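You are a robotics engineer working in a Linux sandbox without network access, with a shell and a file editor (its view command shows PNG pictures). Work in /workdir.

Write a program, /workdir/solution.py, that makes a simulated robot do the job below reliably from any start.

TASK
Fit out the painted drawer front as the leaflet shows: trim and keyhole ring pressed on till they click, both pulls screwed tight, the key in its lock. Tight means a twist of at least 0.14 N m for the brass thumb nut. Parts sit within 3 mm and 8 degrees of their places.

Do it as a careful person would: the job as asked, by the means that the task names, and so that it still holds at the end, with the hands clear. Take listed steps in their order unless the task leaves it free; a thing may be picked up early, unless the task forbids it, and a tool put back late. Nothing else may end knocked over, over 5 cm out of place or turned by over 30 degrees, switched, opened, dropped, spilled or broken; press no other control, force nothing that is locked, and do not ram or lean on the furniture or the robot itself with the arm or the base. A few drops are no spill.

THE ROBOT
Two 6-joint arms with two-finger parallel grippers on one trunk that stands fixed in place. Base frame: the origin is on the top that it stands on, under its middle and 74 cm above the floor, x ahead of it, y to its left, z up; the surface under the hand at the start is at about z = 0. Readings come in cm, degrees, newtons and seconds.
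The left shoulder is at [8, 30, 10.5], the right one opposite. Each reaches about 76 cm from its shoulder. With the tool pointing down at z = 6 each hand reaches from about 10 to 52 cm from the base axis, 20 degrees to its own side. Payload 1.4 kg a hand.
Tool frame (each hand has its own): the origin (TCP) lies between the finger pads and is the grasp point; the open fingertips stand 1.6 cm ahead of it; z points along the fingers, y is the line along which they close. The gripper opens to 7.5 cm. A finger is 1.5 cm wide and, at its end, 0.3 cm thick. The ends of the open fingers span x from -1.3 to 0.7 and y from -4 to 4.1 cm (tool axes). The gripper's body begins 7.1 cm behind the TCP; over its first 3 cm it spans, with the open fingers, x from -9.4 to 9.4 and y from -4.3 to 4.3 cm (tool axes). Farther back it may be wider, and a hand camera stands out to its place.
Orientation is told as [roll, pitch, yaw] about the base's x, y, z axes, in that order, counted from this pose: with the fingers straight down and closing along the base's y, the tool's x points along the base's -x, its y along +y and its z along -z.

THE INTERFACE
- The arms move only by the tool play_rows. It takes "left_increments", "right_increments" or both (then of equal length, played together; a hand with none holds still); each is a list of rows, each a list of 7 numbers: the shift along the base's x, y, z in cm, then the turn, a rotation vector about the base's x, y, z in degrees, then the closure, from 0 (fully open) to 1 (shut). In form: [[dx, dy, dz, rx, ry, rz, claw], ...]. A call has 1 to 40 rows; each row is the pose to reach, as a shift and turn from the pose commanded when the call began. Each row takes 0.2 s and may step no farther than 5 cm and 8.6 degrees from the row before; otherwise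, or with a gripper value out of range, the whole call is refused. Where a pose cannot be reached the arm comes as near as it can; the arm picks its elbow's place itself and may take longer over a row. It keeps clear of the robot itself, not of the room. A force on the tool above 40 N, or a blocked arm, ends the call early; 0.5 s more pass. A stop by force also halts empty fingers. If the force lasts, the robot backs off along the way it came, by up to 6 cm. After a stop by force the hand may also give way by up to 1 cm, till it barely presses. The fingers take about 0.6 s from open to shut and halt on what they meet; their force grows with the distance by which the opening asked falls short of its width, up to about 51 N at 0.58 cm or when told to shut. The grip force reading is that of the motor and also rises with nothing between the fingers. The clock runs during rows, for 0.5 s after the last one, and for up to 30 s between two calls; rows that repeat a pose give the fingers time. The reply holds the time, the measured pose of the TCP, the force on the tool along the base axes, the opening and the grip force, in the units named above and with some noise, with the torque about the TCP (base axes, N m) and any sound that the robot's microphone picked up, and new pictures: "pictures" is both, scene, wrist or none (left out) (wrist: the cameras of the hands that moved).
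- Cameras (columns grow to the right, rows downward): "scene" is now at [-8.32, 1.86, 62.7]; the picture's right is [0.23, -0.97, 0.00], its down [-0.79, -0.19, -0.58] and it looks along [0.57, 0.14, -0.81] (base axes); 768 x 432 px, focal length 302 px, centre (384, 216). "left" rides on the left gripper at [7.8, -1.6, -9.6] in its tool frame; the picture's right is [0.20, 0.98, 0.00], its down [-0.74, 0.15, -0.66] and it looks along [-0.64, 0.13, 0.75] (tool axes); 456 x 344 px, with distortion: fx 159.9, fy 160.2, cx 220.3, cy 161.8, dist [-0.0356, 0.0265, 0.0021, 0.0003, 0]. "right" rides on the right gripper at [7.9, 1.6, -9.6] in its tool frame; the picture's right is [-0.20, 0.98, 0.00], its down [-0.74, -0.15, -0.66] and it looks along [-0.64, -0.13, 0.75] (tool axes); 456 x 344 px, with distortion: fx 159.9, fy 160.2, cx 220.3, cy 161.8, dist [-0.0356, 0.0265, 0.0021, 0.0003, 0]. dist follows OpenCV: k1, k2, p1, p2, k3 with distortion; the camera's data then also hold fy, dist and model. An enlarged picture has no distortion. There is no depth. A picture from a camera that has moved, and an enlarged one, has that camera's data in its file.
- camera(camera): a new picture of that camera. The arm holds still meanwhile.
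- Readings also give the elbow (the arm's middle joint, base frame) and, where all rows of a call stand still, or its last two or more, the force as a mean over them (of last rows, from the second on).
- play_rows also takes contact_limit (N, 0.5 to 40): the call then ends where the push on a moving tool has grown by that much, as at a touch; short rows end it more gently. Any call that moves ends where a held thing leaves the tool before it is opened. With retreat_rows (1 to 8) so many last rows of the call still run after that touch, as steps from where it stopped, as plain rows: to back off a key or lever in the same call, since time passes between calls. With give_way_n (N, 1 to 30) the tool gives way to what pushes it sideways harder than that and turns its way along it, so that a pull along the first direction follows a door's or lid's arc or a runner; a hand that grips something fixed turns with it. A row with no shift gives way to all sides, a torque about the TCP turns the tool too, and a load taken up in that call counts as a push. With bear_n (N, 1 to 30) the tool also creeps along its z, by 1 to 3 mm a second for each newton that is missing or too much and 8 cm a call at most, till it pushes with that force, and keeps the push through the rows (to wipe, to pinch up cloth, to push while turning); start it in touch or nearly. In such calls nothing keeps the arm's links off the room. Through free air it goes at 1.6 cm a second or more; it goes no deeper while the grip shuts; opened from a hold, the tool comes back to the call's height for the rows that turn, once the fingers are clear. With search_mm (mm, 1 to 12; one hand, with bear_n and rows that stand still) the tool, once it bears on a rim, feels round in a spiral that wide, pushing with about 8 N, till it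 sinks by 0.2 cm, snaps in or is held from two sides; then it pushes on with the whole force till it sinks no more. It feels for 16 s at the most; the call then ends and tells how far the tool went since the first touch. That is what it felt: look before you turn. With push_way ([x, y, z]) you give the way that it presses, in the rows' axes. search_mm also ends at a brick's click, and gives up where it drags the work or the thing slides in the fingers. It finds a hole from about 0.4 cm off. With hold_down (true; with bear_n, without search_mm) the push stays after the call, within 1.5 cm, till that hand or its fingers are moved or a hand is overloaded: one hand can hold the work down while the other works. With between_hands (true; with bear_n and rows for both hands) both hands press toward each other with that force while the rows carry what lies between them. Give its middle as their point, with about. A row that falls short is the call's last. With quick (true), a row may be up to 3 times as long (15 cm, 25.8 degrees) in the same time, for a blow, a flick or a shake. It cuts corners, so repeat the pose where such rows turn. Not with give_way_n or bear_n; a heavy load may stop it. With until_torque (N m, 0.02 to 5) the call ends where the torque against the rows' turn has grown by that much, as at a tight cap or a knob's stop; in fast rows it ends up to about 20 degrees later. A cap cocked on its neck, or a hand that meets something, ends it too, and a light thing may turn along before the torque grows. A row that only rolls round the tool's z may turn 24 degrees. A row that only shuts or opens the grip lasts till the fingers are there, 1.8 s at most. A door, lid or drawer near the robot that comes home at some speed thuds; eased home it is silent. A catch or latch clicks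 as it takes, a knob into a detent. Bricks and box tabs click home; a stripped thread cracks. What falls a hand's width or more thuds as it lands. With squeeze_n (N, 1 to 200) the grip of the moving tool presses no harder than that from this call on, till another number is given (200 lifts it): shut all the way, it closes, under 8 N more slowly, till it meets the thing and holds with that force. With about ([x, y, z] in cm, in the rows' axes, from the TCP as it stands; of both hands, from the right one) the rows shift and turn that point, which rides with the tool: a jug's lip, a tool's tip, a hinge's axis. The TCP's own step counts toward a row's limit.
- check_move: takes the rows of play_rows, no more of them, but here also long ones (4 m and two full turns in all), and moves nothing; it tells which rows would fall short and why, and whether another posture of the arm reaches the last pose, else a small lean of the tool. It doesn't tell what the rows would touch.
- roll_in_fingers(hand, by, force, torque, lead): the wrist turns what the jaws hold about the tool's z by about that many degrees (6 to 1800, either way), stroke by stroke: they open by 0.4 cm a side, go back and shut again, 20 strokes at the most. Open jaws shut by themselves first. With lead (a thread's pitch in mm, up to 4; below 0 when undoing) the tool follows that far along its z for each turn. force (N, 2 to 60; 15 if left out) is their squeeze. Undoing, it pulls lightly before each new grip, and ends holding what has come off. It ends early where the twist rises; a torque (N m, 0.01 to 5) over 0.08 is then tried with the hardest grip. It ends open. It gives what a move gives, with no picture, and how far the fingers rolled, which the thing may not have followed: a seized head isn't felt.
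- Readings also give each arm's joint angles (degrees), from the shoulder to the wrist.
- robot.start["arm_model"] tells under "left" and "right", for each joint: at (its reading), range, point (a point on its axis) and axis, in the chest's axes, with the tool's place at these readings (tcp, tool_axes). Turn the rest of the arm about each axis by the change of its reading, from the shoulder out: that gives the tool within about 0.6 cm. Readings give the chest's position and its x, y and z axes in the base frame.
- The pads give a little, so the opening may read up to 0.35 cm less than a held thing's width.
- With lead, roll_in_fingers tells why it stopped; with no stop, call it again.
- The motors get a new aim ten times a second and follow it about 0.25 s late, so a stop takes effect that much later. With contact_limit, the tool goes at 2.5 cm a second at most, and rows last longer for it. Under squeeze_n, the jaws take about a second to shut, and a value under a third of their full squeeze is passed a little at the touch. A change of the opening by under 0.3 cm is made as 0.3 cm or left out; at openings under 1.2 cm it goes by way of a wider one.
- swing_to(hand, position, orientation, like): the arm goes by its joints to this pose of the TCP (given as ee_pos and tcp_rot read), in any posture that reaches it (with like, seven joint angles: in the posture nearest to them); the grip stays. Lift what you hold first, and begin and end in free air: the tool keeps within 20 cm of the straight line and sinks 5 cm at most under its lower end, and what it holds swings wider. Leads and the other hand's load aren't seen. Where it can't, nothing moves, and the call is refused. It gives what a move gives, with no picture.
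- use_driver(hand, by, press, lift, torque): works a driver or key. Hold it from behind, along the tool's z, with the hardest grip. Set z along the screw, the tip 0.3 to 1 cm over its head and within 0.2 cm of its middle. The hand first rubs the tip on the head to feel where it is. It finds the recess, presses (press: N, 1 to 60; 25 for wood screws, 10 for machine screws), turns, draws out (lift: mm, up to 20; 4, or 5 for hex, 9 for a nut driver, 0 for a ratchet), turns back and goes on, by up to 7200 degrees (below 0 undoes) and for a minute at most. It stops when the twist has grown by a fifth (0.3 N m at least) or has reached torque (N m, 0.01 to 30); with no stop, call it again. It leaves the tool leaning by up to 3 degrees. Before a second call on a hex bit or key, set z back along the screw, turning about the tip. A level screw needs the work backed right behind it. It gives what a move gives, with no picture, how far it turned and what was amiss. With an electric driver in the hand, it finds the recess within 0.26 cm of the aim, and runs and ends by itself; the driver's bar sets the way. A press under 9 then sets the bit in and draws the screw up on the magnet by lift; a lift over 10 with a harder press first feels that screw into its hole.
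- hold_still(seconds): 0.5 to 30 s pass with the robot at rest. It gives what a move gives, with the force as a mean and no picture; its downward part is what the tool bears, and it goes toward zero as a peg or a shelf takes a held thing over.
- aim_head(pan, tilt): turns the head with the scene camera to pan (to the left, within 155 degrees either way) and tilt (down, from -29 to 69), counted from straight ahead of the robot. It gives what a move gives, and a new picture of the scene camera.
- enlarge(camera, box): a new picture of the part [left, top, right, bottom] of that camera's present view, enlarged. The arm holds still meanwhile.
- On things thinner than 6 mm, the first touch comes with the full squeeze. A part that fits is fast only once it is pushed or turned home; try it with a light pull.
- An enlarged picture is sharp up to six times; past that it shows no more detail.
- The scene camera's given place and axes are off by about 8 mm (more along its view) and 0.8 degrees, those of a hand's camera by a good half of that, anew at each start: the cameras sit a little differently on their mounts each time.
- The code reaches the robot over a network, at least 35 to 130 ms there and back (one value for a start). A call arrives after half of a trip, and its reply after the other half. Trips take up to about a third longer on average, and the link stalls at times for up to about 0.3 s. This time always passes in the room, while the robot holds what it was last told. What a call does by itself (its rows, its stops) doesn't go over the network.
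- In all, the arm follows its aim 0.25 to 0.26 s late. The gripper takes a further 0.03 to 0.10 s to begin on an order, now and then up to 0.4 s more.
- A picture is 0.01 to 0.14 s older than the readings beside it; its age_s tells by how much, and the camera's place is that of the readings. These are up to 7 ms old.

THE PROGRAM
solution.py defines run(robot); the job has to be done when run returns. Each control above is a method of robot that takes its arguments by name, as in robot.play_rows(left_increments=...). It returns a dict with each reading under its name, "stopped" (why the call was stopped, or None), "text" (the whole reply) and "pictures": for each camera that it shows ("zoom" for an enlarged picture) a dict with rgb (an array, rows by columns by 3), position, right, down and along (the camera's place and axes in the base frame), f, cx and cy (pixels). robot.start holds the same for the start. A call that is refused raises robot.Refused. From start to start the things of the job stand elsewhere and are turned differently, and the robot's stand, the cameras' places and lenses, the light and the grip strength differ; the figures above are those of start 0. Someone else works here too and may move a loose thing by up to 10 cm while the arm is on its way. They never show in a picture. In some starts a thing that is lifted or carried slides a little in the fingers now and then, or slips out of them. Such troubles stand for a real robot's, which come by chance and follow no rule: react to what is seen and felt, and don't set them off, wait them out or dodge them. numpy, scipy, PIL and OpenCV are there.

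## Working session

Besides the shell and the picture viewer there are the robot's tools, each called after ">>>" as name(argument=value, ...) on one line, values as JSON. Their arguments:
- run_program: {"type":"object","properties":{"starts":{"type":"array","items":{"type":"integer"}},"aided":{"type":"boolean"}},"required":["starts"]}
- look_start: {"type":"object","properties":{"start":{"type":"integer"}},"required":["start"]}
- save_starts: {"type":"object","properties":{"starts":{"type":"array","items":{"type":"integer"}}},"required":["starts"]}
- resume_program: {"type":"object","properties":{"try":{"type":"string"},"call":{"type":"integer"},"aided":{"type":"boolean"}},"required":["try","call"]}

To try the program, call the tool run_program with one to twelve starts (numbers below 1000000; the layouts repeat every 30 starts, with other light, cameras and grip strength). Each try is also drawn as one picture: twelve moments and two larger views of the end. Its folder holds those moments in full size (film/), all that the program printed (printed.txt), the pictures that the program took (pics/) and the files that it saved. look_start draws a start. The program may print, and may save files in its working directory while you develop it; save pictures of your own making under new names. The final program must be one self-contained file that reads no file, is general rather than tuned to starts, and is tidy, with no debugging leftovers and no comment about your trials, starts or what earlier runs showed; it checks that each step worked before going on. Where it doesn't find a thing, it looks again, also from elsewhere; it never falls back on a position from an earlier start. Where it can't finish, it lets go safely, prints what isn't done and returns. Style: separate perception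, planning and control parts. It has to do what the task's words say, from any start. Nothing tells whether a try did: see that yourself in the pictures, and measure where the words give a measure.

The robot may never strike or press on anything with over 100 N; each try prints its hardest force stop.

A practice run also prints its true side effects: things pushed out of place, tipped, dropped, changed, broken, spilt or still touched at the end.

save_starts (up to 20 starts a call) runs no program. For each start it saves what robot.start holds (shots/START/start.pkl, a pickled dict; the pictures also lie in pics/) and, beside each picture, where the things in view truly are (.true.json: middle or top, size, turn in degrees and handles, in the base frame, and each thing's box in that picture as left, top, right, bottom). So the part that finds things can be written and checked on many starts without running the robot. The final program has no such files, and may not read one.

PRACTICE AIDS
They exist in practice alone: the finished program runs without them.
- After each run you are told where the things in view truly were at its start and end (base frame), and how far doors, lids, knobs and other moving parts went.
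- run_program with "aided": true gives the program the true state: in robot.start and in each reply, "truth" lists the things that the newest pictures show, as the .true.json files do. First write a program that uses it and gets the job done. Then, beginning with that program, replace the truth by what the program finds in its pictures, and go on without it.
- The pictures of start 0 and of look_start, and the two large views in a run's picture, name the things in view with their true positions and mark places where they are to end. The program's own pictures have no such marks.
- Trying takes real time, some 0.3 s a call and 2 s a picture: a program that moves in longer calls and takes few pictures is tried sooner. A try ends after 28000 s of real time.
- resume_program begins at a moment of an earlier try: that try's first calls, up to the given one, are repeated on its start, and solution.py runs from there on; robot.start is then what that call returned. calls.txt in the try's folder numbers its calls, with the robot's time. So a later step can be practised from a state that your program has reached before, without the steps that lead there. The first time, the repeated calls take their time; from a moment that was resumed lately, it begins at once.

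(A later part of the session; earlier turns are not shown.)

```bash
cd /workdir; sed -n 141,330p src/p60*.py; cat src/p65*.py
```

```text
    """One carry: a hand takes a part that lies at the source, with the grasp, and brings it to the goal."""
    side: str
    source: np.ndarray
    grasp: np.ndarray    # the tool's pose in the part's frame
    aside: float         # the open fingers come down this far off it, to keep clear of what is beside the part
    width: float         # none for a drag with the shut fingers
    goal: np.ndarray
    seat: np.ndarray     # None where the goal is only a stop for a new grasp
    cost: float

    def tool(self):
        return self.source @ self.grasp @ flat_pose(0, self.aside, 0)

    def resembles(self, other):
        step = step_between(self.tool(), other.tool())
        return self.side == other.side and np.linalg.norm(step[:3]) < 1.2 and np.linalg.norm(step[3:]) < 17


def grasps_of(kind):
    """The tool's poses in the part's frame, the part's width between the fingers in each, and what each costs."""
    leans = np.arange(-172.5, 181, 7.5) if any(kind.stops) else np.arange(-45, 46, 7.5)
    grasps = []
    for point, yaws, width, cost in kind.pinches:
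        for yaw, lean in itertools.product(yaws, leans):
            axes = tool_axes(yaw, lean)
            pose = make_pose(axes, point - axes @ PAD)
            if abs(lean) <= 45:
                pose = raised(pose, max(0, kind.floor - apply(pose, FINGER_SAMPLES)[:, 2].min()))
            hiding = 8 * shortfall(np.degrees(np.arccos(unit(apply(pose, CAMERA_PLACE))[2])), kind.sight, 10)
            grasps += [(pose @ flat_pose(0, 0, bite), width, cost + price + hiding) for bite, price in kind.bites]
    return map(np.array, zip(*grasps))


def toppled(kind, pose):
    """How a part comes to rest that is let go in this pose: a round one falls flat if it leans only a little."""
    if abs(pose[2, 2]) < np.cos(np.radians(kind.rights + 1)):
        return pose
    flat = make_pose(turn_onto(pose[:3, 2], np.sign(pose[2, 2]) * Z_AXIS) @ pose[:3, :3], pose[:3, 3])
    lowest = [apply(either, kind.shape.points)[:, 2].min() for either in (pose, flat)]
    return raised(flat, lowest[0] - lowest[1] - 0.1)


def pinched(grip, grasp):
    """The part's pose in the tool's frame, once the closing fingers have centred it and squared it up."""
    squared = make_pose(turn_onto(grip[:3, :3] @ grasp[:3, 1], Y_AXIS), PAD) @ shifted(grip, -PAD)
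    return shifted(squared, -Y_AXIS * (squared @ grasp)[1, 3])


class MovePlanner:
    """Plans how a part gets to a seat: in one carry or, where no grasp suits both ends, by way of stops."""
    STOP_COST, DIRECT_ENOUGH = 7.0, 9.0

    def __init__(self, kind, seats, spaces):
        self.kind, self.spaces, self.relief = kind, spaces, next(iter(spaces.values())).relief
        self.grasps, self.widths, self.grasp_costs = grasps_of(kind)
        self.seats = [seat for seat in seats for _ in range(kind.symmetry)]
        self.goals = np.vstack([turns_of(seat, kind.symmetry) for seat in seats])
        self.seating = self.table(raised(self.goals, kind.drop), kind.release)
        if kind.fixing == "screw":
            self.seating += np.where(self.grasps[:, 2, 2] < -0.999, 0, np.inf)
            for table, space in zip(self.seating, spaces.values()):
                spans = np.array([space.stroke(seat @ make_pose(FINGERS_DOWN, 2 * Z_AXIS), seat[:3, 3])[1] for seat in seats])
                table += np.repeat(np.where(spans > 90, 1000 / (spans + 1) - 4, np.inf), kind.symmetry)[:, None]
        unavoidable = (self.seating + self.grasp_costs).min(axis=(0, 2)).reshape(len(seats), -1).min(axis=1)
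        self.seating -= np.repeat(np.nan_to_num(unavoidable, posinf=0), kind.symmetry)[:, None]

    def table(self, poses, play, aside=0.0):
        """The cost for each arm of holding the part in each of the poses with each grasp."""
        costs = np.empty((len(self.spaces), len(poses), len(self.grasps)))
        for width in np.unique(self.widths):
            some = self.widths == width
            tools = (poses[:, None] @ self.grasps[some] @ flat_pose(0, aside, 0)).reshape(-1, 4, 4)
            for table, space in zip(costs, self.spaces.values()):
                table[:, some] = space.costs(tools, width + play).reshape(len(poses), -1)
        return costs

    def taking(self, pose, aside=0.0):
        return self.table(turns_of(pose, self.kind.spins), self.kind.play, aside) + self.grasp_costs + 3 * bool(aside)

    def spots(self):
        """Free places in easy reach of the one arm, of the other and of both."""
        spaces = list(self.spaces.values())
        spots = self.relief.flat_spots(min(self.kind.shape.radius, 2) + 1.8)
        spots = spots[spaces[0].clutter.height(spots, 6.0) == TABLE_LEVEL] if len(spots) else spots
        reaches = np.array([np.linalg.norm(spots[:, :2] - space.linkage.points[0, :2], axis=1) for space in spaces])
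        chosen = []
        for misfit in (*np.abs(reaches - 33), *[reaches.max(axis=0) + np.maximum(36 - reaches.min(axis=0), 0)] * 2):
            apart = [spot for spot in spots[np.argsort(misfit)] if all(np.linalg.norm(spot - other) > 7 for other in chosen)]
            chosen += apart[:1]
        return chosen

    def lying(self, spot, yaw, tilt):
        axes, shape = rotation(yaw * Z_AXIS) @ rotation(tilt * Y_AXIS), self.kind.shape
        middle = axes @ (shape.low + shape.high) / 2
        return make_pose(axes, spot - [middle[0], middle[1], (shape.points @ axes[2]).min() - 0.1])

    def ways_to_stop(self):
        """Poses in which the part may come to rest, each with the poses in which to let it go."""
        kind, yaws = self.kind, range(0, 360, 30)
        for spot, tilt in itertools.product(self.spots(), kind.stops):
            if tilt % 180 == 0 and kind.spins > 1:
                tilts = tilt + np.arange(-kind.rights, kind.rights + 1, 7.5)
                yield self.lying(spot, 0, tilt), np.array([self.lying(spot, *turn) for turn in itertools.product(yaws, tilts)])
            else:
                for pose in (self.lying(spot, yaw, tilt) for yaw in yaws):
                    if np.ptp(self.relief.height(apply(pose, kind.shape.skin), 0.6)) < 0.05:
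                        yield pose, turns_of(pose, min(kind.symmetry, 2))

    def stopping(self):
        """Poses in which to let go on the way, and for each arm and grasp the cost of that and of all that follows."""
        stops = list(self.ways_to_stop())
        if not stops:
            return self.goals[:0], self.seating[:, :0]
        taking = np.array([self.taking(rest).min(axis=1) for rest, _ in stops])
        releases = np.vstack([poses for _, poses in stops])
        stop_of = np.repeat(np.arange(len(stops)), [len(poses) for _, poses in stops])
        topples = np.radians([abs(tilt_of(pose) - tilt_of(rest)) for rest, poses in stops for pose in poses])
        leaving = self.table(releases, self.kind.release) + self.STOP_COST + topples[:, None]
        onward = self.seating.min(axis=1)
        for _ in range(3):
            costs = leaving + (taking + onward).min(axis=(1, 2))[stop_of, None]
            onward = np.minimum(onward, costs.min(axis=1))
        return releases, costs

    def detours(self, pose, others):
        """For each goal, how much longer the ways of this part and of the others of its kind then become."""
        ways = np.linalg.norm(np.array([pose, *others])[:, None, :3, 3] - self.goals[::self.kind.symmetry, :3, 3], axis=2)
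        rests = [np.delete(ways[1:], seat, axis=1) for seat in range(ways.shape[1])]
        totals = ways[0] + [rest[linear_sum_assignment(rest)].sum() for rest in rests]
        return np.repeat(totals - totals.min(), self.kind.symmetry)

    def best(self, pose, others, hands):
        """The first carry of the best way from this pose.

        `others` are the poses of the other loose parts of the kind; `hands` tells by side where the tools are now.
        """
        spun, asides = turns_of(pose, self.kind.spins), [0.0]
        taking = self.taking(pose)
        if taking.min() > self.DIRECT_ENOUGH / 3:
            asides += [s * (self.kind.play / 2 - 0.22) for s in SIGNS]
            taking = np.hstack([taking, *(self.taking(pose, aside) for aside in asides[1:])])
        sources = np.tile(spun, (len(asides), 1, 1))
        for costs, side in zip(taking, self.spaces):
            changes = sources[:, None] @ self.grasps - hands[side]
            ways = np.linalg.norm(changes[..., :2, 3], axis=2)
            costs += 0.25 * np.linalg.norm(changes[..., :3, :3], axis=(2, 3)) + 0.02 * ways + 0.4 * np.minimum(ways, 2.5)
        swing = np.linalg.norm((self.goals - pose)[:, :3, 1], axis=1) * max(self.kind.shape.radius - 5, 0)
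        goals, leaving = self.goals, self.seating + (0.5 * swing + 0.08 * self.detours(pose, others))[:, None]
        if (taking.min(axis=1) + leaving.min(axis=1)).min() > self.DIRECT_ENOUGH:
            goals, leaving = np.vstack([goals, self.stopping[0]]), np.hstack([leaving, self.stopping[1]])
        totals = taking.min(axis=1) + leaving.min(axis=1)
        arm, grasp = np.unravel_index(totals.argmin(), totals.shape)
        source, goal = taking[arm, :, grasp].argmin(), leaving[arm, :, grasp].argmin()
        return Move(list(self.spaces)[arm], sources[source], self.grasps[grasp], asides[source // len(spun)], self.widths[grasp],
                    goals[goal], self.seats[goal] if goal < len(self.seats) else None, totals.min())

    def is_blocked(self, move):
        """Whether the fingers would come down on something else than their places beside the part."""
        return np.isinf(move.cost) or self.relief.clearance(apply(move.tool(), both_fingers(move.width + self.kind.play))) < -0.35

    def drag(self, pose):
        """The best way to draw a part to where it is easier to take, with the shut fingers on its leading end; or none."""
        skin = apply(pose, self.kind.shape.skin)
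        ways = [way for length in (4, 9, 14) for way in at_height(circle(length, count=24), 0)
                if np.ptp(self.relief.height(skin + np.linspace(0.1, 1, 15)[:, None, None] * way)) < 0.1]
        if not ways:
            return None
        way = min(ways, key=lambda way: self.taking(shifted(pose, way)).min() + 0.1 * np.linalg.norm(way))
        return self.stroke(pose, [max(self.pinched_places(pose), key=way.dot)], way)

    def roll_over(self, pose):
        """The best way to tip a fallen moulding toward its base, by drawing the shut fingers across its top."""
        return self.stroke(pose, self.pinched_places(pose), -2.5 * unit(pose[:3, 2] * [1, 1, 0]))

    def pinched_places(self, pose):
        return apply(pose, [pinch[0] for pinch in self.kind.pinches])

    def stroke(self, pose, places, way):
        """The best way to set the shut fingers on the part, above one of the places, and to draw them along the way."""
        skin = apply(pose, self.kind.shape.skin)
        tops = [np.r_[place[:2], skin[np.linalg.norm(skin - place, axis=1) < 2, 2].max()] for place in places]
        turns = list(itertools.starmap(tool_axes, itertools.product(range(0, 360, 15), range(-30, 31, 10))))
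        tools = np.array([make_pose(axes, top - FINGERTIP * axes[:, 2]) for top in tops for axes in turns])
        costs = np.array([space.costs(tools, 0) + space.costs(shifted(tools, way), 0) for space in self.spaces.values()])
        costs += np.repeat(0.2 * np.arange(len(tops)), len(turns))
        arm, tool = np.unravel_index(costs.argmin(), costs.shape)
        return Move(list(self.spaces)[arm], pose, inverse(pose) @ tools[tool], 0, 0, shifted(pose, way), None, costs.min())


# ======================================================================================
# Control: the robot's cameras and arms
# ======================================================================================

class Setback(Exception):
    """A step hasn't worked, but may be tried again."""


class Unfinished(Exception):
    """A step can't be done."""


@contextlib.contextmanager
def setback_noted():
    try:
        yield
    except Setback as setback:
        print(f"Setback: {setback}")


def camera_pose(picture):
    axes = np.transpose([picture["right"], picture["down"], picture["along"]])
    return make_pose(Rotation.from_matrix(axes).as_matrix(), picture["position"])


def view_of(picture, pose):
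    return View(picture["rgb"], picture["f"], (picture["cx"], picture["cy"]), pose)


class Link:
    """The robot's controls, its latest readings, and whether the last part pressed on has clicked."""

    def __init__(self, robot):
        self.robot, self.start, self.readings = robot, robot.start, robot.start
        self.base = np.eye(4)
        self.clicked = False

    def call(self, control, **arguments):
        try:
            reply = getattr(self.robot, control)(**arguments)
        except self.robot.Refused as refusal:
            raise Setback(f"the robot refused {control}: {refusal}") from refusal
        if "left_ee_pos" in reply:
            self.readings = reply
        for sound in re.findall("snap|click|pop", reply.get("heard") or ""):
            self.clicked = sound != "pop"
        return reply

    def picture(self, camera, low, high):
        return self.call("enlarge", camera=camera, box=[round(float(value)) for value in (*low, *high)])["pictures"]["zoom"]

    def mosaic(self, camera, lens, low, high, zoom):
        """A window of the view `lens`, put together from enlarged pictures."""
        tile = lens.size / zoom
        counts = np.ceil((high - low) / tile - 0.05).astype(int)
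        lasts = np.maximum(high - tile, 0)
        focal, centre = zoom * lens.focal, zoom * (lens.centre - low)
        rgb = np.zeros((*(zoom * (high - low))[::-1], 3), np.uint8)
        covered = np.zeros(rgb.shape[:2], np.uint8)
        for corner in itertools.product(*map(np.linspace, np.minimum(low, lasts), lasts, counts)):
            picture = self.picture(camera, corner, corner + tile)
            scale = focal / picture["f"]
            warp = np.c_[scale * np.eye(2), centre - 0.5 - scale * (np.array([picture["cx"], picture["cy"]]) - 0.5)]
            inside = cv2.warpAffine(np.ones(picture["rgb"].shape[:2], np.uint8), warp, covered.shape[::-1])
            pixels = cv2.warpAffine(picture["rgb"], warp, covered.shape[::-1], flags=cv2.INTER_CUBIC, borderMode=cv2.BORDER_REPLICATE)
            fresh = (inside > 0) | (cv2.dilate(inside, np.ones((25, 25))) > covered)
            rgb[fresh] = pixels[fresh]
            covered |= inside
        return View(rgb, focal, centre, lens.pose)


class Head:
    TILT = 56

    def __init__(self, link):
        self.link = link

    def aim(self, pan):
        picture = self.link.call("aim_head", pan=float(pan), tilt=self.TILT)["pictures"]["scene"]
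        return view_of(picture, self.link.base @ camera_pose(picture))

    def find_kit(self):
        """The kit's pose in the base frame."""
        picture = self.link.start["pictures"]["scene"]
        fits = []
        for view in itertools.chain([view_of(picture, camera_pose(picture))], map(self.aim, (0, 30, -30, 60, -60))):
            fits.append(find_kit(view))
            if fits[-1].match > 0.6:
                break
        best = max(fits, key=lambda fit: fit.match)
        if best.match < 0.35:
            raise Setback("the drawer front isn't in sight")
        return flat_pose(*best.pose[:2, 3], -TABLE_LEVEL, yaw_of(best.pose))

    def overview(self, scenery, robot):
        """A wide view and an enlarged one of the kit and the table round it, in the kit frame."""
        x, y, _ = inverse(self.link.base)[:3, 3]
        lens = self.aim(np.degrees(np.arctan2(y, x + 8)))
        view = self.link.mosaic("scene", lens, *lens.window(at_height(rectangle(26, 52, (6, 0)), TABLE_LEVEL), 0), 3)
        for coarse in (view.halved(), view):
            fit = fit_shape([coarse], scenery, np.eye(4), spread(0.8, 0.8), 14, in_front=robot, enough=0.6)
            lens.pose = view.pose = inverse(fit.pose) @ view.pose
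        return lens, view
```

```bash
cd /workdir; cat src/p70*.py src/p90*.py
```

```text
class Arm:
    """One arm with its gripper and camera. Poses and steps are given in the kit frame."""
    ROW_SHIFT, ROW_TURN, ROW_JOINTS = 3.0, 7.0, 5.0
    STIFFNESS = 7.0
    DEAD_BAND = 0.7    # friction alone keeps the tool no farther from its command

    def __init__(self, link, side):
        self.link, self.side = link, side
        chest = make_pose(np.transpose(link.start["chest axes"]), link.start["chest position"])
        self.linkage = Linkage(link.start["arm_model"][side], link.base @ chest)
        self.errors = ArmErrors(self.linkage, self.angles())
        self.reading = self.read_pose(link.start)
        picture = link.start["pictures"][side]
        self.lens = view_of(picture, np.eye(4))
        self.mount = self.given_mount = inverse(self.reading) @ link.base @ camera_pose(picture)
        self.opening = min(self.gap(), OPEN_GAP)
        self.aim = self.reading[:3, 3]    # where the tool would be read if it touched nothing

    def read(self, name):
        return self.link.readings[f"{self.side}_{name}"]

    def read_pose(self, readings):
        axes = Rotation.from_euler("xyz", readings[f"{self.side}_tcp_rot"], degrees=True).as_matrix() @ FINGERS_DOWN
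        return self.link.base @ make_pose(axes, readings[f"{self.side}_ee_pos"])

    def angles(self):
        return np.array(self.read("joint angles"))[JOINTS]

    def gap(self):
        return self.read("finger_gap")

    def push(self):
        """The force with which the tool bears down."""
        return self.read("contact_force")[2]

    def twist(self):
        """The torque with which the tool is kept from turning clockwise."""
        return self.read("moment")[2]

    def strain(self):
        """How far the command lies beyond what the tool touches."""
        return self.aim - self.reading[:3, 3]

    def pose(self):
        """Where the tool is believed to be."""
        return self.errors.correction(self.angles()) @ self.reading

    def rows(self, steps, openings):
        to_base = self.link.base[:3, :3]
        return {f"{self.side}_increments": [
            np.r_[step[:3] @ to_base, step[3:] @ to_base, np.clip(1 - opening / OPEN_GAP, 0, 1)].tolist()
            for step, opening in zip(steps, openings)]}

    def is_kept_from(self, pose, opening):
        """Whether the robot wouldn't let the tool into this pose, so as to keep clear of itself."""
        first, *others = map(self.linkage.pose, np.linspace(self.angles(), self.errors.angles_for(pose), 10))
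        reply = self.link.call("check_move", **self.rows([step_between(first, other) for other in others], [opening] * 9))
        return bool(re.search(r"9 \(.*would meet", reply["text"]))

    def play(self, steps, openings=None, free=False, **options):
        """Plays steps from the commanded pose as rows, which may end free of any touch; tells why they were stopped."""
        openings = [self.opening] * len(steps) if openings is None else openings
        reply = self.link.call("play_rows", **self.rows(steps, openings), **options)
        self.reading, self.opening = self.read_pose(reply), openings[-1]
        self.errors.follow(self.angles())
        self.aim = self.reading[:3, 3] if free or reply["stopped"] else self.aim + steps[-1][:3]
        return reply["stopped"]

    def move(self, steps, openings=None, **options):
        stopped = self.play(steps, openings, **options)
        if stopped:
            raise Setback(stopped)

    def line(self, step, pace):
        """The rows that make up a straight step."""
        share = max(np.linalg.norm(step[:3]) / self.ROW_SHIFT, np.linalg.norm(step[3:]) / self.ROW_TURN) / pace
        count = int(np.clip(np.ceil(share), 1, 32))
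        return [step * (row + 1) / count for row in range(count)]

    def shift(self, step, pace, free=False):
        self.move(self.line(step, pace), free=free)

    def rise(self, height, pace=0.4, free=True):
        self.shift(height * UPWARD, pace, free)

    def step_to(self, pose):
        return step_between(self.reading, self.errors.reading_for(pose))

    def glide(self, pose, pace=0.4, tolerance=np.inf):
        """Moves through free air along a straight line, and makes up for what the arm then lacks."""
        for _ in range(3):
            self.shift(self.step_to(pose), pace, free=True)
            if np.linalg.norm(self.step_to(pose)[:3]) < tolerance:
                break

    def alight(self, pose):
        """Comes down on the pose from above, so that the joints' friction always holds the arm back alike."""
        step = self.step_to(pose)
        self.move(self.line(step + 0.9 * UPWARD, 0.3) + [step + height * UPWARD for height in (0.9, 0.6, 0.3, 0)], free=True)
        if self.held_up(pose):
            self.relieve()

    def held_up(self, pose):
        """Tells whether something keeps the tool above the pose to which it has just been sent, and notes the strain."""
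        lack = self.step_to(pose)[:3]
        if lack[2] < -self.DEAD_BAND:
            self.aim = self.reading[:3, 3] + lack
        return lack[2] < -self.DEAD_BAND

    def descend(self, pose):
        """Brings the open fingers down round a thing, feeling their way past an edge; tells whether they get there."""
        self.shift(self.step_to(pose), 0.2, free=True)
        if self.held_up(pose):
            self.wriggle(0.1)
        elif np.linalg.norm(self.step_to(pose)[:3]) > 0.15:
            self.shift(self.step_to(pose), 0.2, free=True)
        return not self.held_up(pose)

    def close_round(self, pose):
        """Brings the open fingers down round a thing and, if they get there, shuts them; tells whether they did."""
        arrived = self.descend(pose)
        if arrived:
            self.set_gap(0)
        return arrived

    def swing(self, waypoints):
        """Moves through free air by the joints, through the given sets of angles."""
        poses = [self.linkage.pose(self.angles())]
        for start, end in zip([self.angles(), *waypoints], waypoints):
            for count in itertools.count(int(np.ceil(np.abs(end - start).max() / self.ROW_JOINTS))):
                leg = [self.linkage.pose(angles) for angles in np.linspace(start, end, count + 1)]
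                steps = np.reshape([step_between(a, b) for a, b in zip(leg, leg[1:])], (-1, 2, 3))
                if np.all(np.linalg.norm(steps, axis=2) <= [self.ROW_SHIFT, self.ROW_TURN]):
                    break
            poses += leg[1:]
        for first in range(0, len(poses) - 1, 40):
            self.move([step_between(poses[first], pose) for pose in poses[first + 1:first + 41]], free=True)

    def roll(self, poses, opening, **options):
        """Goes to the first pose, sets the fingers there and turns through the others."""
        steps = [self.step_to(pose) for pose in poses]
        self.move([steps[0]] * 2 + steps, [self.opening] + [opening] * (len(steps) + 1), **options)

    def follow(self, poses):
        """Moves the command on as from the first of the poses to the others, wherever the tool has got to."""
        first, *others = map(self.errors.reading_for, poses)
        self.move([step_between(first, reading) for reading in others])

    def set_gap(self, opening):
        self.play([np.zeros(6)] * 2, [opening] * 2)

    def press(self, force):
        """Bears down harder step by step, up to the force or until something clicks."""
        for _ in range(12):
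            lacking, depth = force - self.push(), -self.strain()[2]
            if self.link.clicked or lacking < 1.5 or depth > 7:
                break
            stiffness = max(self.STIFFNESS, self.push() / max(depth, 0.5))
            self.play([-min(lacking, 7) / stiffness * share * UPWARD for share in (0.5, 1)])

    def wriggle(self, depth):
        """Goes down in small circles, so that a snug fit finds its way."""
        shares = np.linspace(0, 1, 13)[1:]
        circles = 0.35 * np.minimum(1, 3 * np.sin(np.pi * shares)) * np.exp(4j * np.pi * shares)
        self.play([np.array([point.real, point.imag, -depth * share, 0, 0, 0]) for point, share in zip(circles, shares)])

    def relieve(self):
        """Takes the command back to where the tool is."""
        if np.linalg.norm(self.strain()) > 0.2:
            self.play(self.line(np.r_[-self.strain(), 0, 0, 0], 0.4), free=True)

    def view(self, points=None):
        """A picture of all that the camera sees, or an enlarged one of some points."""
        low, high = np.zeros(2), self.lens.size
        if points is not None:
            first, last = self.lens.window(apply(inverse(self.pose() @ self.mount), points), 12)
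            extent = high * max(1 / 6, *((last - first) / high))
            low = np.clip((first + last - extent) / 2, 0, high - extent)
            high = low + extent
        picture = self.link.picture(self.side, low, high)
        self.reading = self.link.base @ camera_pose(picture) @ inverse(self.given_mount)
        return view_of(picture, self.pose() @ self.mount)

    def detailed_view(self):
        view = self.link.mosaic(self.side, self.lens, np.zeros(2, int), self.lens.size, 2)
        view.pose = self.pose() @ self.mount
        return view

    def gripper(self):
        return gripper_shape(self.gap()), self.pose()

    def sighting(self, views, scenery, in_front, doubt, tries):
        """The fit of the fixed things to the views, for a tool whose believed pose has that doubt."""
        carry = carried_to(-self.pose()[:3, 3])
        width = 2.5 * max(view.focal for view in views) * (np.sqrt(np.trace(doubt[:3, :3])) / 18 + 0.002)
        return fit_shape(views, scenery, np.eye(4), carry @ doubt @ carry.T, width, in_front=in_front, enough=0.72, tries=tries)

    def locate(self, views, scenery, in_front):
        """Corrects the believed pose, and the views' poses, by fitting the fixed things to the views."""
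        believed, doubt = self.pose(), self.errors.doubt()
        fit = self.sighting(views, scenery, in_front, doubt, 1)
        if fit.match < (0.72 if np.trace(doubt[:3, :3]) > 0.25 ** 2 else 0.55):
            wider = self.sighting(views, scenery, in_front, self.errors.doubt(loosened=True), 8)
            if wider.match > max(fit.match + 0.06, 0.5):
                self.errors.loosen()
                fit = wider
        if fit.match < 0.4:
            return False
        back = carried_to(believed[:3, 3])
        self.errors.learn(step_between(believed, inverse(fit.pose) @ believed), back @ fit.covariance @ back.T)
        for view in views:
            view.pose = inverse(fit.pose) @ view.pose
        return True

    def calibrate(self, scenery):
        """Finds where the camera sits by fitting the fingers to a picture of them."""
        fingers = Shape(finger_pieces(self.gap()))
        view = self.view(apply(self.pose(), fingers.points[fingers.points[:, 2] > -2] * 1.2))
        doubt = spread(np.array([0.5, 0.5, 0.8]), 0.4, view.pose[:3, :3], view.pose[:3, 3] - self.pose()[:3, 3])
        fit = fit_shape([view], fingers, self.pose(), doubt, 30, [(scenery, np.eye(4))], enough=1, tries=20)
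        if fit.match > 0.5:
            self.mount = inverse(fit.pose) @ view.pose
        return fit.match > 0.5


# ======================================================================================
# The job
# ======================================================================================

class Job:
    ATTEMPTS = 14
    SEARCH_PLACES = [np.array([x, s * y, SHEET_LEVEL]) for ring in
                     (((17, 41), (2, 42), (-12, 36), (15, 28)), ((21, 12), (0, 12), (-13, 12))) for s in SIGNS for x, y in ring]

    def __init__(self, robot):
        link = Link(robot)
        self.head, self.bench = Head(link), Bench()
        link.base = inverse(self.head.find_kit())
        left, right = Arm(link, "left"), Arm(link, "right")
        mast = (*apply(link.base, [(0, 0, 0), (-3, 0, 60)]), 3.0)
        self.hands = {arm.side: Hand(arm, self.bench, [mast, *other.linkage.limbs(PARKED)])
                      for arm, other in ((left, right), (right, left))}
        self.trouble = np.zeros(3)    # where the last setback happened

    def use(self, side):
        """Parks the other hand, and makes this one ready."""
        for other in self.hands.keys() - {side}:
            self.hands[other].park()
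        if not self.hands[side].calibrated:
            self.hands[side].calibrate()
        return self.hands[side]

    # ---- finding parts

    def search_from_above(self):
        bodies = []
        for hand in self.hands.values():
            hand.park()
            bodies += [(limbs_shape(hand.arm.linkage.limbs(hand.arm.angles())), np.eye(4)), hand.arm.gripper()]
        wide, enlarged = self.head.overview(self.bench.scenery(), bodies)
        self.bench.leaflet = self.bench.leaflet or moved(leaflet_pieces(), find_leaflet(wide))
        known = list(self.bench.parts)
        self.bench.clutter = survey(self.bench, enlarged, bodies).clutter()
        for part in set(self.bench.parts) - set(known):
            part.quality = min(part.quality, SURE_QUALITY - 0.01)

    def search_near(self, place):
        ways = {side: hand.space().vantage(place[None], (0, 0, 12), range(-90, 91, 30)) for side, hand in self.hands.items()}
        side = min(ways, key=lambda side: ways[side][0] + self.hands[side].parked)
        if np.isfinite(ways[side][0]):
            hand = self.use(side)
            hand.arm.opening = OPEN_GAP
            hand.hover(ways[side][1])
            hand.look()
            hand.search()

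    def searches(self):
        """Ways to look for a part: with the head, then with a hand, first near where one has gone missing."""
        for _ in range(3):
            yield self.search_from_above
            for place in sorted(self.SEARCH_PLACES, key=lambda place: np.linalg.norm(place - self.trouble)):
                yield functools.partial(self.search_near, place)
            yield self.bench.expect_key

    def take_stock(self):
        """Looks round once, until all the parts are well seen, so that no hand comes down on one."""
        with setback_noted():
            self.search_from_above()
        for place in [part.middle() for part in self.bench.loose() if part.quality < 0.6] + self.SEARCH_PLACES:
            if not self.bench.knows_all(0.6):
                with setback_noted():
                    self.search_near(place)

    def find(self, kind, searches):
        """The loose part to take next: one that is in the way on the board, else the one that was seen best."""
        while not self.bench.loose(kind):
            search = next(searches, None)
            if search is None:
                raise Unfinished(f"no {kind.name} is to be found")
            search()
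        return max(self.bench.loose(kind), key=lambda part: part.quality + within(part.middle(), BOARD_OUTLINE))

    # ---- fitting parts

    def plan(self, part):
        part.pose = self.bench.relief([part]).unsunk(part.kind.shape, part.pose)
        seats = self.bench.seats_under(part) or self.bench.free_seats(part.kind)
        others = [other.pose for other in self.bench.loose(part.kind) if other is not part]
        tools = {side: hand.arm.pose() for side, hand in self.hands.items()}
        for caution in (0, 1.5, 5, 10, 20, 20, 20, 20, 20):
            spaces = {side: hand.space([part], caution) for side, hand in self.hands.items()}
            planner = MovePlanner(part.kind, seats, spaces)
            move = planner.roll_over(part.pose) if part.has_fallen_over() else planner.best(part.pose, others, tools)
            if move.width and planner.is_blocked(move):
                move = planner.drag(part.pose) or move
            if np.isinf(move.cost):
                break
            if not self.use(move.side).is_kept_from(move):
                return move
        self.bench.refute(part)
        raise Setback(f"the {part.kind.name} can't be taken where it lies")

    def approach(self, part):
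        """Brings a hand over the part until a close look bears out the plan; gives the part as seen, and the plan."""
        move = self.plan(part)
        if part.kind is LONG_MOULDING:
            self.use(move.side).examine_end(part)
            move = self.plan(part)
        for looks_left in (3, 2, 1, 0):
            hand = self.use(move.side)
            hand.arm.opening = move.width + part.kind.play
            hand.hover(move.tool(), 5)
            if looks_left:
                part = hand.examine(part)
                before, move = move, self.plan(part)
                if move.resembles(before):
                    break
        return part, move

    def carry(self, part):
        """Takes the part to a seat, or to a stop on its way there; tells whether it is fitted."""
        part, move = self.approach(part)
        hand = self.hands[move.side]
        if not move.width:
            hand.drag(part, move)
            self.search_from_above()
            return False
        if move.seat is None:
            hand.take(part, move)
            hand.put_down(move.goal)
            return False
        fitter = (NutTurner if part.kind.fixing == "screw" else Fitter)(hand, part, move)
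        if self.bench.seats_under(part):
            fitter.take_over()
        else:
            hand.take(part, move)
            fitter.put_on()
        fitter.finish()
        part.pose, part.seat, hand.arm.link.clicked = fitter.goal, move.seat, False
        return True

    def recover(self):
        """Frees the hands after a setback, and looks there for any part that has gone missing."""
        for hand in self.hands.values():
            if not hand.parked:
                hand.unlucky.append(hand.arm.pose())
                self.trouble = hand.arm.pose()[:3, 3] * [1, 1, 0]
                hand.back_off()
        if not self.bench.knows_all():
            self.search_near(self.trouble)

    def fit_one(self, kind):
        searches, upset = self.searches(), False
        for hand in self.hands.values():
            hand.unlucky = []
        for _ in range(self.ATTEMPTS):
            with setback_noted():
                was_upset, upset = upset, True
                if was_upset:
                    self.recover()
                if self.carry(self.find(kind, searches)):
                    return
                upset = False
        raise Unfinished(f"a {kind.name} couldn't be fitted")

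    def withdraw(self):
        for hand in [*self.hands.values()] * 3:
            with setback_noted():
                if not hand.parked and (hand.held or hand.arm.pose()[2, 3] < 5):
                    hand.back_off()
                hand.park()

    def run(self):
        try:
            self.take_stock()
            for kind in LEAFLET_ORDER:
                while self.bench.free_seats(kind):
                    self.fit_one(kind)
            print("The drawer front is fitted out.")
        except Unfinished as reason:
            missing = [f"{len(self.bench.free_seats(kind))} x {kind.name}" for kind in LEAFLET_ORDER if self.bench.free_seats(kind)]
            print(f"Stopped, as {reason}. Not fitted: {', '.join(missing)}.")
        self.withdraw()


def run(robot):
    try:
        job = Job(robot)
    except Setback as reason:
        print(f"Nothing is fitted, as {reason}.")
    else:
        job.run()
```

```bash
cd /workdir; cat src/p80*.py
```

```text
# ======================================================================================
# Control: taking, placing and fastening parts, watched by the hand's camera
# ======================================================================================

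class Hand:
    """One arm as it looks at parts, takes them and leaves them."""

    def __init__(self, arm, bench, others):
        self.arm, self.bench, self.others = arm, bench, others
        self.parked = self.calibrated = False
        self.barred = []          # the poses from which the robot's own care has kept the tool
        self.unlucky = []         # those in which it has had a setback with the present part
        self.blind_looks = 0      # how many looks in a row haven't made out the kit
        self.held = None          # the part in the fingers
        self.grip = None          # its pose in the tool's frame
        self.first_grip = None    # the same, when it was taken or had last slid
        self.width = None
        self.refuge = None        # where it can be put down again
        self.committed = False    # whether it may be fast on the board, so that it must not be lifted

    def space(self, without=(), caution=0.0):
        shunned = [(pose, np.inf) for pose in self.barred] + [(pose, 3.0) for pose in self.unlucky]
        return Workspace(self.arm.errors, self.others, shunned, self.bench.relief(without), self.bench.clutter, caution)

    def is_kept_from(self, move):
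        """Whether the robot's own care would keep the hand from either end of the carry."""
        tools = np.array([move.tool(), move.goal @ move.grasp])
        rooms = self.space().room_to_robot(tools, self.arm.errors.angles_for(tools))
        barred = [tool for tool in tools[rooms < Workspace.AMPLE_ROOM] if self.arm.is_kept_from(tool, move.width + 1.4)]
        self.barred += barred
        return bool(barred)

    def held_pose(self):
        return self.arm.pose() @ self.grip

    def tool_for(self, pose, height=0.0):
        """Where the tool is when the part that it holds is that high above the pose."""
        return raised(pose, height) @ inverse(self.grip)

    # ---- moving about

    def travel(self, angles):
        if np.isnan(angles).any():
            raise Setback("a place is out of reach")
        load = both_fingers(max(self.arm.opening, self.arm.gap()))
        if self.held:
            load = np.vstack([load, apply(self.grip, self.held.kind.shape.skin)])
        self.parked = False
        self.arm.swing(self.space().route(self.arm.angles(), angles, load))

    def hover(self, tool, height=0.0):
        self.travel(self.space().lifted(self.arm.errors.angles_for(tool), tool[2, 3] + height))

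    def park(self):
        if not self.parked:
            self.travel(PARKED)
            self.parked = True

    # ---- looking

    def look(self, points=None):
        """Takes a wide picture and a close one of the points, and finds the tool's pose by them."""
        views = [self.arm.view()]
        if points is not None:
            distances = np.linalg.norm((points - self.arm.pose()[:3, 3])[:, :2], axis=1)
            views.append(self.arm.view(points[distances < max(7, distances.min() + 3)]))
        carried = [(self.held.kind.shape, self.held_pose())] if self.held else []
        located = self.arm.locate(views, self.bench.scenery(), [*carried, self.arm.gripper()])
        self.blind_looks = 0 if located else self.blind_looks + 1
        return views

    def calibrate(self):
        """Finds where the camera sits, with the fingers over the bright board."""
        side = np.sign(self.arm.linkage.points[0, 1])
        for x, y in ((3, 14), (3, 6), (0, 18)):
            self.arm.opening = OPEN_GAP
            self.hover(self.space().vantage(np.array([(x, side * y, 0)]), (0, 0, 9), (0, 20, -20))[1])
            self.calibrated = self.arm.calibrate(self.bench.scenery()) or self.calibrated
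            self.look()
            if self.calibrated and not self.blind_looks:
                return
        raise Setback(f"the {self.arm.side} hand's camera doesn't make out the fingers and the board")

    def search(self, doubted=()):
        survey(self.bench, self.arm.detailed_view(), [self.arm.gripper()], doubted)

    def measure(self, part):
        """The part as a close picture shows it, and that picture."""
        view = self.look(part.outline())[-1]
        finder = Finder(view, self.bench.scenery([part]), self.bench.relief([part]), [self.arm.gripper()])
        seen = finder.refitted(part)
        seen.pose = nearest_turn(seen.pose, part.kind.symmetry, part.pose)
        return seen, view

    def examine(self, part):
        """The loose part as it looks from close by; if it isn't as expected, it is sought round about."""
        seen, view = self.measure(part)
        too_long = part.kind is LONG_MOULDING
        likely = seen.quality > 0.55 and (too_long or self.bench.seats_under(seen))
        if seen.is_sure() or likely or seen.quality > 0.35 and in_holder(part.kind, seen.pose):
            part.pose, part.quality = seen.pose, seen.quality
            return part
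        known, found = list(self.bench.parts), []
        if not too_long:
            survey(self.bench, view, [self.arm.gripper()], [part])
            found = [other for other in self.bench.loose(part.kind) if other not in known]
            if all(other.quality < 0.5 for other in found):
                self.search(found)
                found = [other for other in self.bench.loose(part.kind) if other not in known]
        best = max(found, key=lambda other: other.quality, default=part)
        if not found or best.quality < 0.5 - 0.07 * self.bench.doubts(best):
            self.bench.refute(best)
            raise Setback(f"the {part.kind.name} isn't where it was seen")
        return best

    def examine_end(self, part):
        """Looks at an end of a long moulding, as its middle doesn't tell where it lies lengthwise."""
        cost, tool = self.space().vantage(apply(part.pose, at_height(mirrored(19), 1)), (0, 0, 7), range(-90, 91, 30))
        if np.isfinite(cost):
            self.arm.opening = OPEN_GAP
            self.hover(tool)
            self.examine(part)

    def watch(self, goal=None):
        """Measures anew where the tool is and how the part sits in it; tells whether the pictures show that clearly."""
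        if not self.grips():
            raise Setback(f"the {self.held.kind.name} has left the fingers")
        shape = self.held.kind.shape
        views = self.look(np.vstack([apply(pose, shape.skin) for pose in (self.held_pose(), goal) if pose is not None]))
        best = steady = self.fit_grip(views, self.first_grip, 0.3, 1)
        for looseness, tries, needless in ((1, 5, 0.8), (2.5, 10, 0.45)):
            slid = self.fit_grip(views, self.grip, looseness, tries) if best.match < needless else best
            best = slid if slid.outdoes(best) else best
        if best.match > 0.45:
            self.grip = inverse(self.arm.pose()) @ best.pose
            self.first_grip = self.first_grip if best is steady else self.grip
        return best.match > 0.45

    def fit_grip(self, views, grip, looseness, tries):
        tool = self.arm.pose()
        slides = spread(np.array([0.3, 0.1, 0.3]), np.array([1.5, 5, 1.5]), tool[:3, :3], tool[:3, :3] @ (PAD - grip[:3, 3]))
        width = (0.15 + 0.35 * looseness) * views[-1].scale(apply(tool, PAD))
        return fit_shape(views, self.held.kind.shape, tool @ grip, looseness ** 2 * slides, width,
                         [(self.bench.scenery(), np.eye(4))], [self.arm.gripper()], enough=0.75, tries=tries)

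    # ---- taking and leaving

    def grips(self):
        return max(0.6 * self.width, self.width - 0.42) < self.arm.gap() < self.width + 0.25

    def take(self, part, move):
        arm = self.arm
        part.pose, arm.opening = move.source, move.width + part.kind.play
        arm.glide(raised(move.tool(), 1.8))
        seen, _ = self.measure(part)
        if seen.quality < (SURE_QUALITY if self.blind_looks else LEAST_QUALITY):
            raise Setback(f"the {part.kind.name} has moved")
        if seen.quality > 0.8 * part.quality:
            part.pose = move.source = seen.pose
        if np.linalg.norm(arm.step_to(move.tool())[:2]) > 0.3:
            arm.glide(raised(move.tool(), 1.8))
        self.width = move.width
        if not arm.close_round(move.tool()) or not self.grips():
            self.bench.refute(part)
            raise Setback(f"the fingers have missed the {part.kind.name}")
        self.bench.forget(part)
        self.held, self.committed, arm.link.clicked = part, False, False
        self.refuge = shifted(part.pose, BESIDE_HOLDER * in_holder(part.kind, part.pose))
        self.grip = self.first_grip = pinched(inverse(arm.pose()) @ part.pose, move.grasp)
        arm.rise(3.5)
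        self.watch()

    def drag(self, part, move):
        """Draws the shut fingers along on the part, which is then to be looked for anew."""
        self.arm.opening = 0
        self.arm.glide(raised(move.tool(), 1.8))
        self.look(part.outline())
        self.arm.glide(raised(move.tool(), 0.3), 0.3, 0.15)
        self.bench.forget(part)
        self.arm.press(6 if part.has_fallen_over() else 12)
        self.arm.follow(np.linspace(move.tool(), move.goal @ move.grasp, 20))
        self.arm.relieve()
        self.arm.rise(3.5)

    def let_go(self, pose):
        """Opens the fingers; the part is then taken to lie loose in this pose."""
        self.arm.relieve()
        self.arm.set_gap(self.width + self.held.kind.release)
        self.held.pose, self.held.quality = pose, 1.0
        self.bench.parts.append(self.held)
        self.held = None

    def put_down(self, goal):
        self.hover(self.tool_for(goal), 3)
        self.watch(goal)
        self.arm.glide(self.tool_for(goal, 0.5), 0.3, 0.2)
        self.arm.shift(self.arm.step_to(self.tool_for(goal)), 0.1)
        self.let_go(toppled(self.held.kind, goal))
        self.arm.rise(3.5)

    def back_off(self):
        """Frees the hand after a setback. What it holds goes back where it came from, unless it may be fast on the board."""
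        self.arm.relieve()
        refuge, self.refuge = self.refuge, None
        gripping = self.held and self.arm.gap() > 0.4 * self.width
        if gripping and refuge is not None and not self.committed:
            self.arm.rise(2.5)
            self.width = self.arm.gap()
            self.put_down(refuge)
            return
        if self.held and (gripping or self.committed):
            self.let_go(self.held_pose())
        else:
            self.held = None
            self.arm.set_gap(min(self.arm.gap() + 1, OPEN_GAP))
        self.arm.rise(np.clip(9 - self.arm.pose()[2, 3], 0, 4))


class Fitter:
    """Puts a part on its pegs, studs or barrel, presses it home if it needs that, and checks that it sits there."""
    FIRST_PRESS = {"click": 31, "insert": 16, "lay": 0}
    LATER_PRESS = 34
    AIMS = [aim for radius in (0.09, -0.17) for aim in np.vstack([np.zeros((2, 3)), at_height(circle(radius, count=4), 0)])]

    def __init__(self, hand, part, move):
        self.hand, self.arm, self.part, self.kind = hand, hand.arm, part, part.kind
        self.move, self.goal = move, move.goal

    def offsets(self):
        return self.kind.hole_offsets(self.hand.held_pose(), self.goal)

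    def align(self, aim=np.zeros(3)):
        """Holds the part's holes just above their pegs, studs or barrel, or that far aside."""
        for tolerance in (0.07, 0.07, 0.08, 0.09, 0.1, 0.12, 0.14, 0.2):
            self.arm.alight(self.hand.tool_for(shifted(self.goal, aim), self.kind.entry + 0.35))
            clear = self.hand.watch(self.goal) or tolerance > 0.1
            if clear and not self.hand.blind_looks and np.linalg.norm((self.offsets() - aim)[:, :2], axis=1).max() < tolerance:
                return
        raise Setback(f"the {self.kind.name} can't be lined up with its place")

    def sink(self, depth):
        """Lowers the part straight down, to that depth below where it first meets its pegs, studs or barrel."""
        self.hand.committed = True
        self.arm.rise(self.kind.entry - depth - self.offsets()[:, 2].mean(), 0.08, free=False)

    def lift_off(self):
        self.arm.relieve()
        self.hand.committed = False
        self.arm.rise(max(self.kind.entry + 0.8 - self.offsets()[:, 2].min(), 0))

    def engaged(self):
        if self.arm.link.clicked:
            return True
        self.hand.watch(self.goal)
        aside, height = np.linalg.norm(self.offsets()[:, :2], axis=1).max(), self.offsets()[:, 2].max()
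        return aside < 0.55 and height < self.kind.entry - min(0.6, self.kind.entry / 2)

    def heed_touch(self):
        """A part that bears on a rim but seems to be above it is farther from the camera than it was thought to be."""
        hand, excess = self.hand, self.offsets()[:, 2].min() - self.kind.entry
        if excess > 0.05:
            ray = hand.held_pose()[:3, 3] - (self.arm.pose() @ self.arm.mount)[:3, 3]
            hand.grip = hand.first_grip = inverse(self.arm.pose()) @ shifted(hand.held_pose(), -excess * ray / ray[2])

    def engage(self):
        """Brings the part's holes onto their pegs, studs or barrel."""
        for aim in self.AIMS[:None if self.kind in (RING, KEY) else 4]:
            self.align(aim)
            self.sink(0.6)
            self.arm.wriggle(0.6)
            if self.engaged():
                return
            self.heed_touch()
            self.lift_off()
        raise Setback(f"the {self.kind.name} doesn't go on")

    def put_on(self):
        hand, arm, kind = self.hand, self.arm, self.kind
        hand.hover(hand.tool_for(self.goal), kind.entry + 2)
        hand.watch(self.goal)
        self.engage()
        if kind.fixing != "click":
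            arm.rise(min(0, kind.drop - self.offsets()[:, 2].mean() - arm.strain()[2]), 0.1, free=False)
        arm.press(self.FIRST_PRESS[kind.fixing])
        hand.let_go(self.goal)
        arm.rise(3.5)

    def take_over(self):
        """Goes on with a part that has been left on its pegs, studs or barrel."""
        self.part.pose = self.move.source
        self.goal = nearest_turn(self.goal, self.kind.symmetry, self.part.pose)
        if self.kind is KEY:
            self.press_again()

    def press_again(self):
        """Presses on the part's top with the fingertips or, where that is narrow, takes hold of it to press."""
        arm, width, tool = self.arm, self.move.width, self.part.pose @ self.move.grasp
        if self.kind.fixing == "click":
            arm.opening = 0.58 * width
            arm.glide(raised(tool, self.part.outline()[:, 2].max() + 0.5 - apply(tool, FINGER_SAMPLES)[:, 2].min()), 0.3, 0.12)
        else:
            arm.glide(raised(tool, 1.8))
            self.hand.width = width
            if not arm.close_round(tool) or not self.hand.grips():
                self.hand.bench.refute(self.part)
                raise Setback(f"the fingers have missed the {self.kind.name}")
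        arm.press(self.LATER_PRESS)
        arm.relieve()
        if self.kind.fixing != "click":
            arm.set_gap(width + self.kind.release)
        arm.rise(3)

    def finish(self):
        for presses_left in (2, 1, 0):
            seen, _ = self.hand.measure(self.part)
            on_seat = seen.quality > 0.45 and self.kind.is_on(seen.pose, self.goal)
            if self.arm.link.clicked and (on_seat or not seen.is_sure()):
                return
            if seen.quality > LEAST_QUALITY:
                self.part.pose = seen.pose
            if not on_seat:
                break
            down = self.kind.hole_offsets(seen.pose, self.goal)[:, 2].mean() < 0.25
            if down and (self.kind.fixing != "click" or not presses_left):
                return
            if presses_left:
                self.press_again()
        raise Setback(f"the {self.kind.name} doesn't sit in its place")


class NutTurner(Fitter):
    """Screws a nut onto a stud, stroke by stroke, and tightens it."""
    RETURN_GAP, SQUEEZE = 3.4, 0.3
    FIRM, TIGHT = 0.08, 0.19

    def __init__(self, hand, part, move):
        super().__init__(hand, part, move)
        self.centre = self.goal[:3, 3]
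        self.start, self.span = hand.space().stroke(self.tool_at(NUT.entry), self.centre)
        self.idle = 0.05    # what the joints' friction reads as while the nut runs freely

    def tool_at(self, height, axes=FINGERS_DOWN):
        """The tool round a nut that is that high above its seat, clear of the plate's boss."""
        return make_pose(axes, self.centre + Z_AXIS * (max(height + 0.3, 0.45) + 0.4) - axes @ PAD)

    def tool_round_nut(self):
        return self.tool_at(self.part.pose[2, 3] - self.centre[2], self.start[:3, :3])

    def arc(self, tool, first, last, stride):
        """The tool's poses from one clockwise turn about the stud to another."""
        turns = np.linspace(first, last, int(np.ceil(abs(last - first) / stride)) + 1)[:38]
        return [turned_about(tool, self.centre, -turn) for turn in turns]

    def go_back(self):
        """Opens the fingers and brings them to the start of the stroke."""
        turn = (yaw_of(self.start) - yaw_of(self.arm.pose()) + 40) % 360 - 40
        self.arm.set_gap(self.RETURN_GAP)
        self.arm.roll(self.arc(self.tool_round_nut(), turn, 0, 24), self.RETURN_GAP, quick=True, free=True)

    def put_on(self):
        """Turns the nut on the stud's end under a light push. One that has taken its thread can't stray aside."""
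        hand, arm = self.hand, self.arm
        for _ in range(3):
            tool, span = hand.space().stroke(hand.tool_for(self.goal, NUT.entry), self.centre)
            self.goal = raised(tool @ hand.grip, -NUT.entry)
            hand.hover(tool, 2)
            hand.watch(self.goal)
            self.align()
            self.sink(0.55)
            arm.follow(self.arc(arm.pose(), 0, span, 8))
            self.idle = np.clip(arm.twist(), 0.02, 0.13)
            if not hand.watch(self.goal) or hand.blind_looks or np.linalg.norm(self.offsets()[0, :2]) < 0.35:
                hand.let_go(raised(self.move.seat, NUT.drop))
                self.go_back()
                return
            self.lift_off()
        raise Setback("the thumb nut doesn't take its thread")

    def take_over(self):
        self.arm.opening = self.RETURN_GAP
        self.hand.hover(self.tool_round_nut(), 3)
        self.height()
        self.arm.glide(raised(self.tool_round_nut(), 1.8))
        if not self.arm.descend(self.tool_round_nut()):
            raise Setback("the fingers have come down on the thumb nut")

    def height(self):
        """How high the nut still stands above its seat."""
        views = self.hand.look(self.part.outline())
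        fit = fit_shape(views, NUT.shape, self.part.pose, spread(np.array([0.03, 0.03, 0.2]), 0.3), 14,
                        [(self.hand.bench.scenery([self.part]), np.eye(4))], [self.arm.gripper()], enough=0.6, tries=4)
        if fit.match < 0.35 or self.hand.blind_looks > 1:
            raise Setback("the thumb nut isn't seen on its stud")
        height = fit.pose[2, 3] - self.centre[2]
        self.part.pose = raised(self.move.seat, height)
        return height

    def run_down(self):
        """Makes quick strokes with a light grip until the nut is nearly down or sinks no more."""
        heights = [self.height()]
        while np.mean(heights[-2:]) > 0.14 and (len(heights) < 4 or heights[-4] - heights[-1] > 0.05):
            self.arm.roll(self.arc(self.tool_round_nut(), 0, self.span, 18), self.move.width - self.SQUEEZE, quick=True)
            self.go_back()
            heights.append(self.height())

    def tighten(self):
        """Makes a stroke with the full grip and a light push, a little at a time; tells whether the nut has become tight."""
        tool = self.tool_round_nut()
        self.arm.roll([tool], self.RETURN_GAP, free=True)
        self.arm.set_gap(0)
        self.arm.rise(-0.3, free=False)
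        turn, twists = 0, [0]
        while turn < self.span and sum(twist > self.FIRM for twist in twists) < 10:
            stride = min(8 if twists[-1] > self.FIRM else 16, self.span - turn)
            self.arm.follow(self.arc(tool, turn, turn + stride, 8))
            turn += stride
            twists.append(self.arm.twist() - self.idle)
            if min(twists[-2:]) > self.TIGHT or twists[-1] > self.TIGHT + 0.08:
                return True
        return False

    def finish(self):
        self.run_down()
        strokes_when_down = 0
        for _ in range(24):
            if self.tighten():
                break
            self.go_back()
            strokes_when_down += self.height() < 0.06
            if strokes_when_down * self.span > 900:
                print("A thumb nut slips in the fingers before it is felt to be tight.")
                break
        self.arm.relieve()
        self.arm.set_gap(self.RETURN_GAP)
        self.arm.rise(3.5)
        if self.height() > 0.15:
            raise Setback("the thumb nut has stuck on its way down")
```

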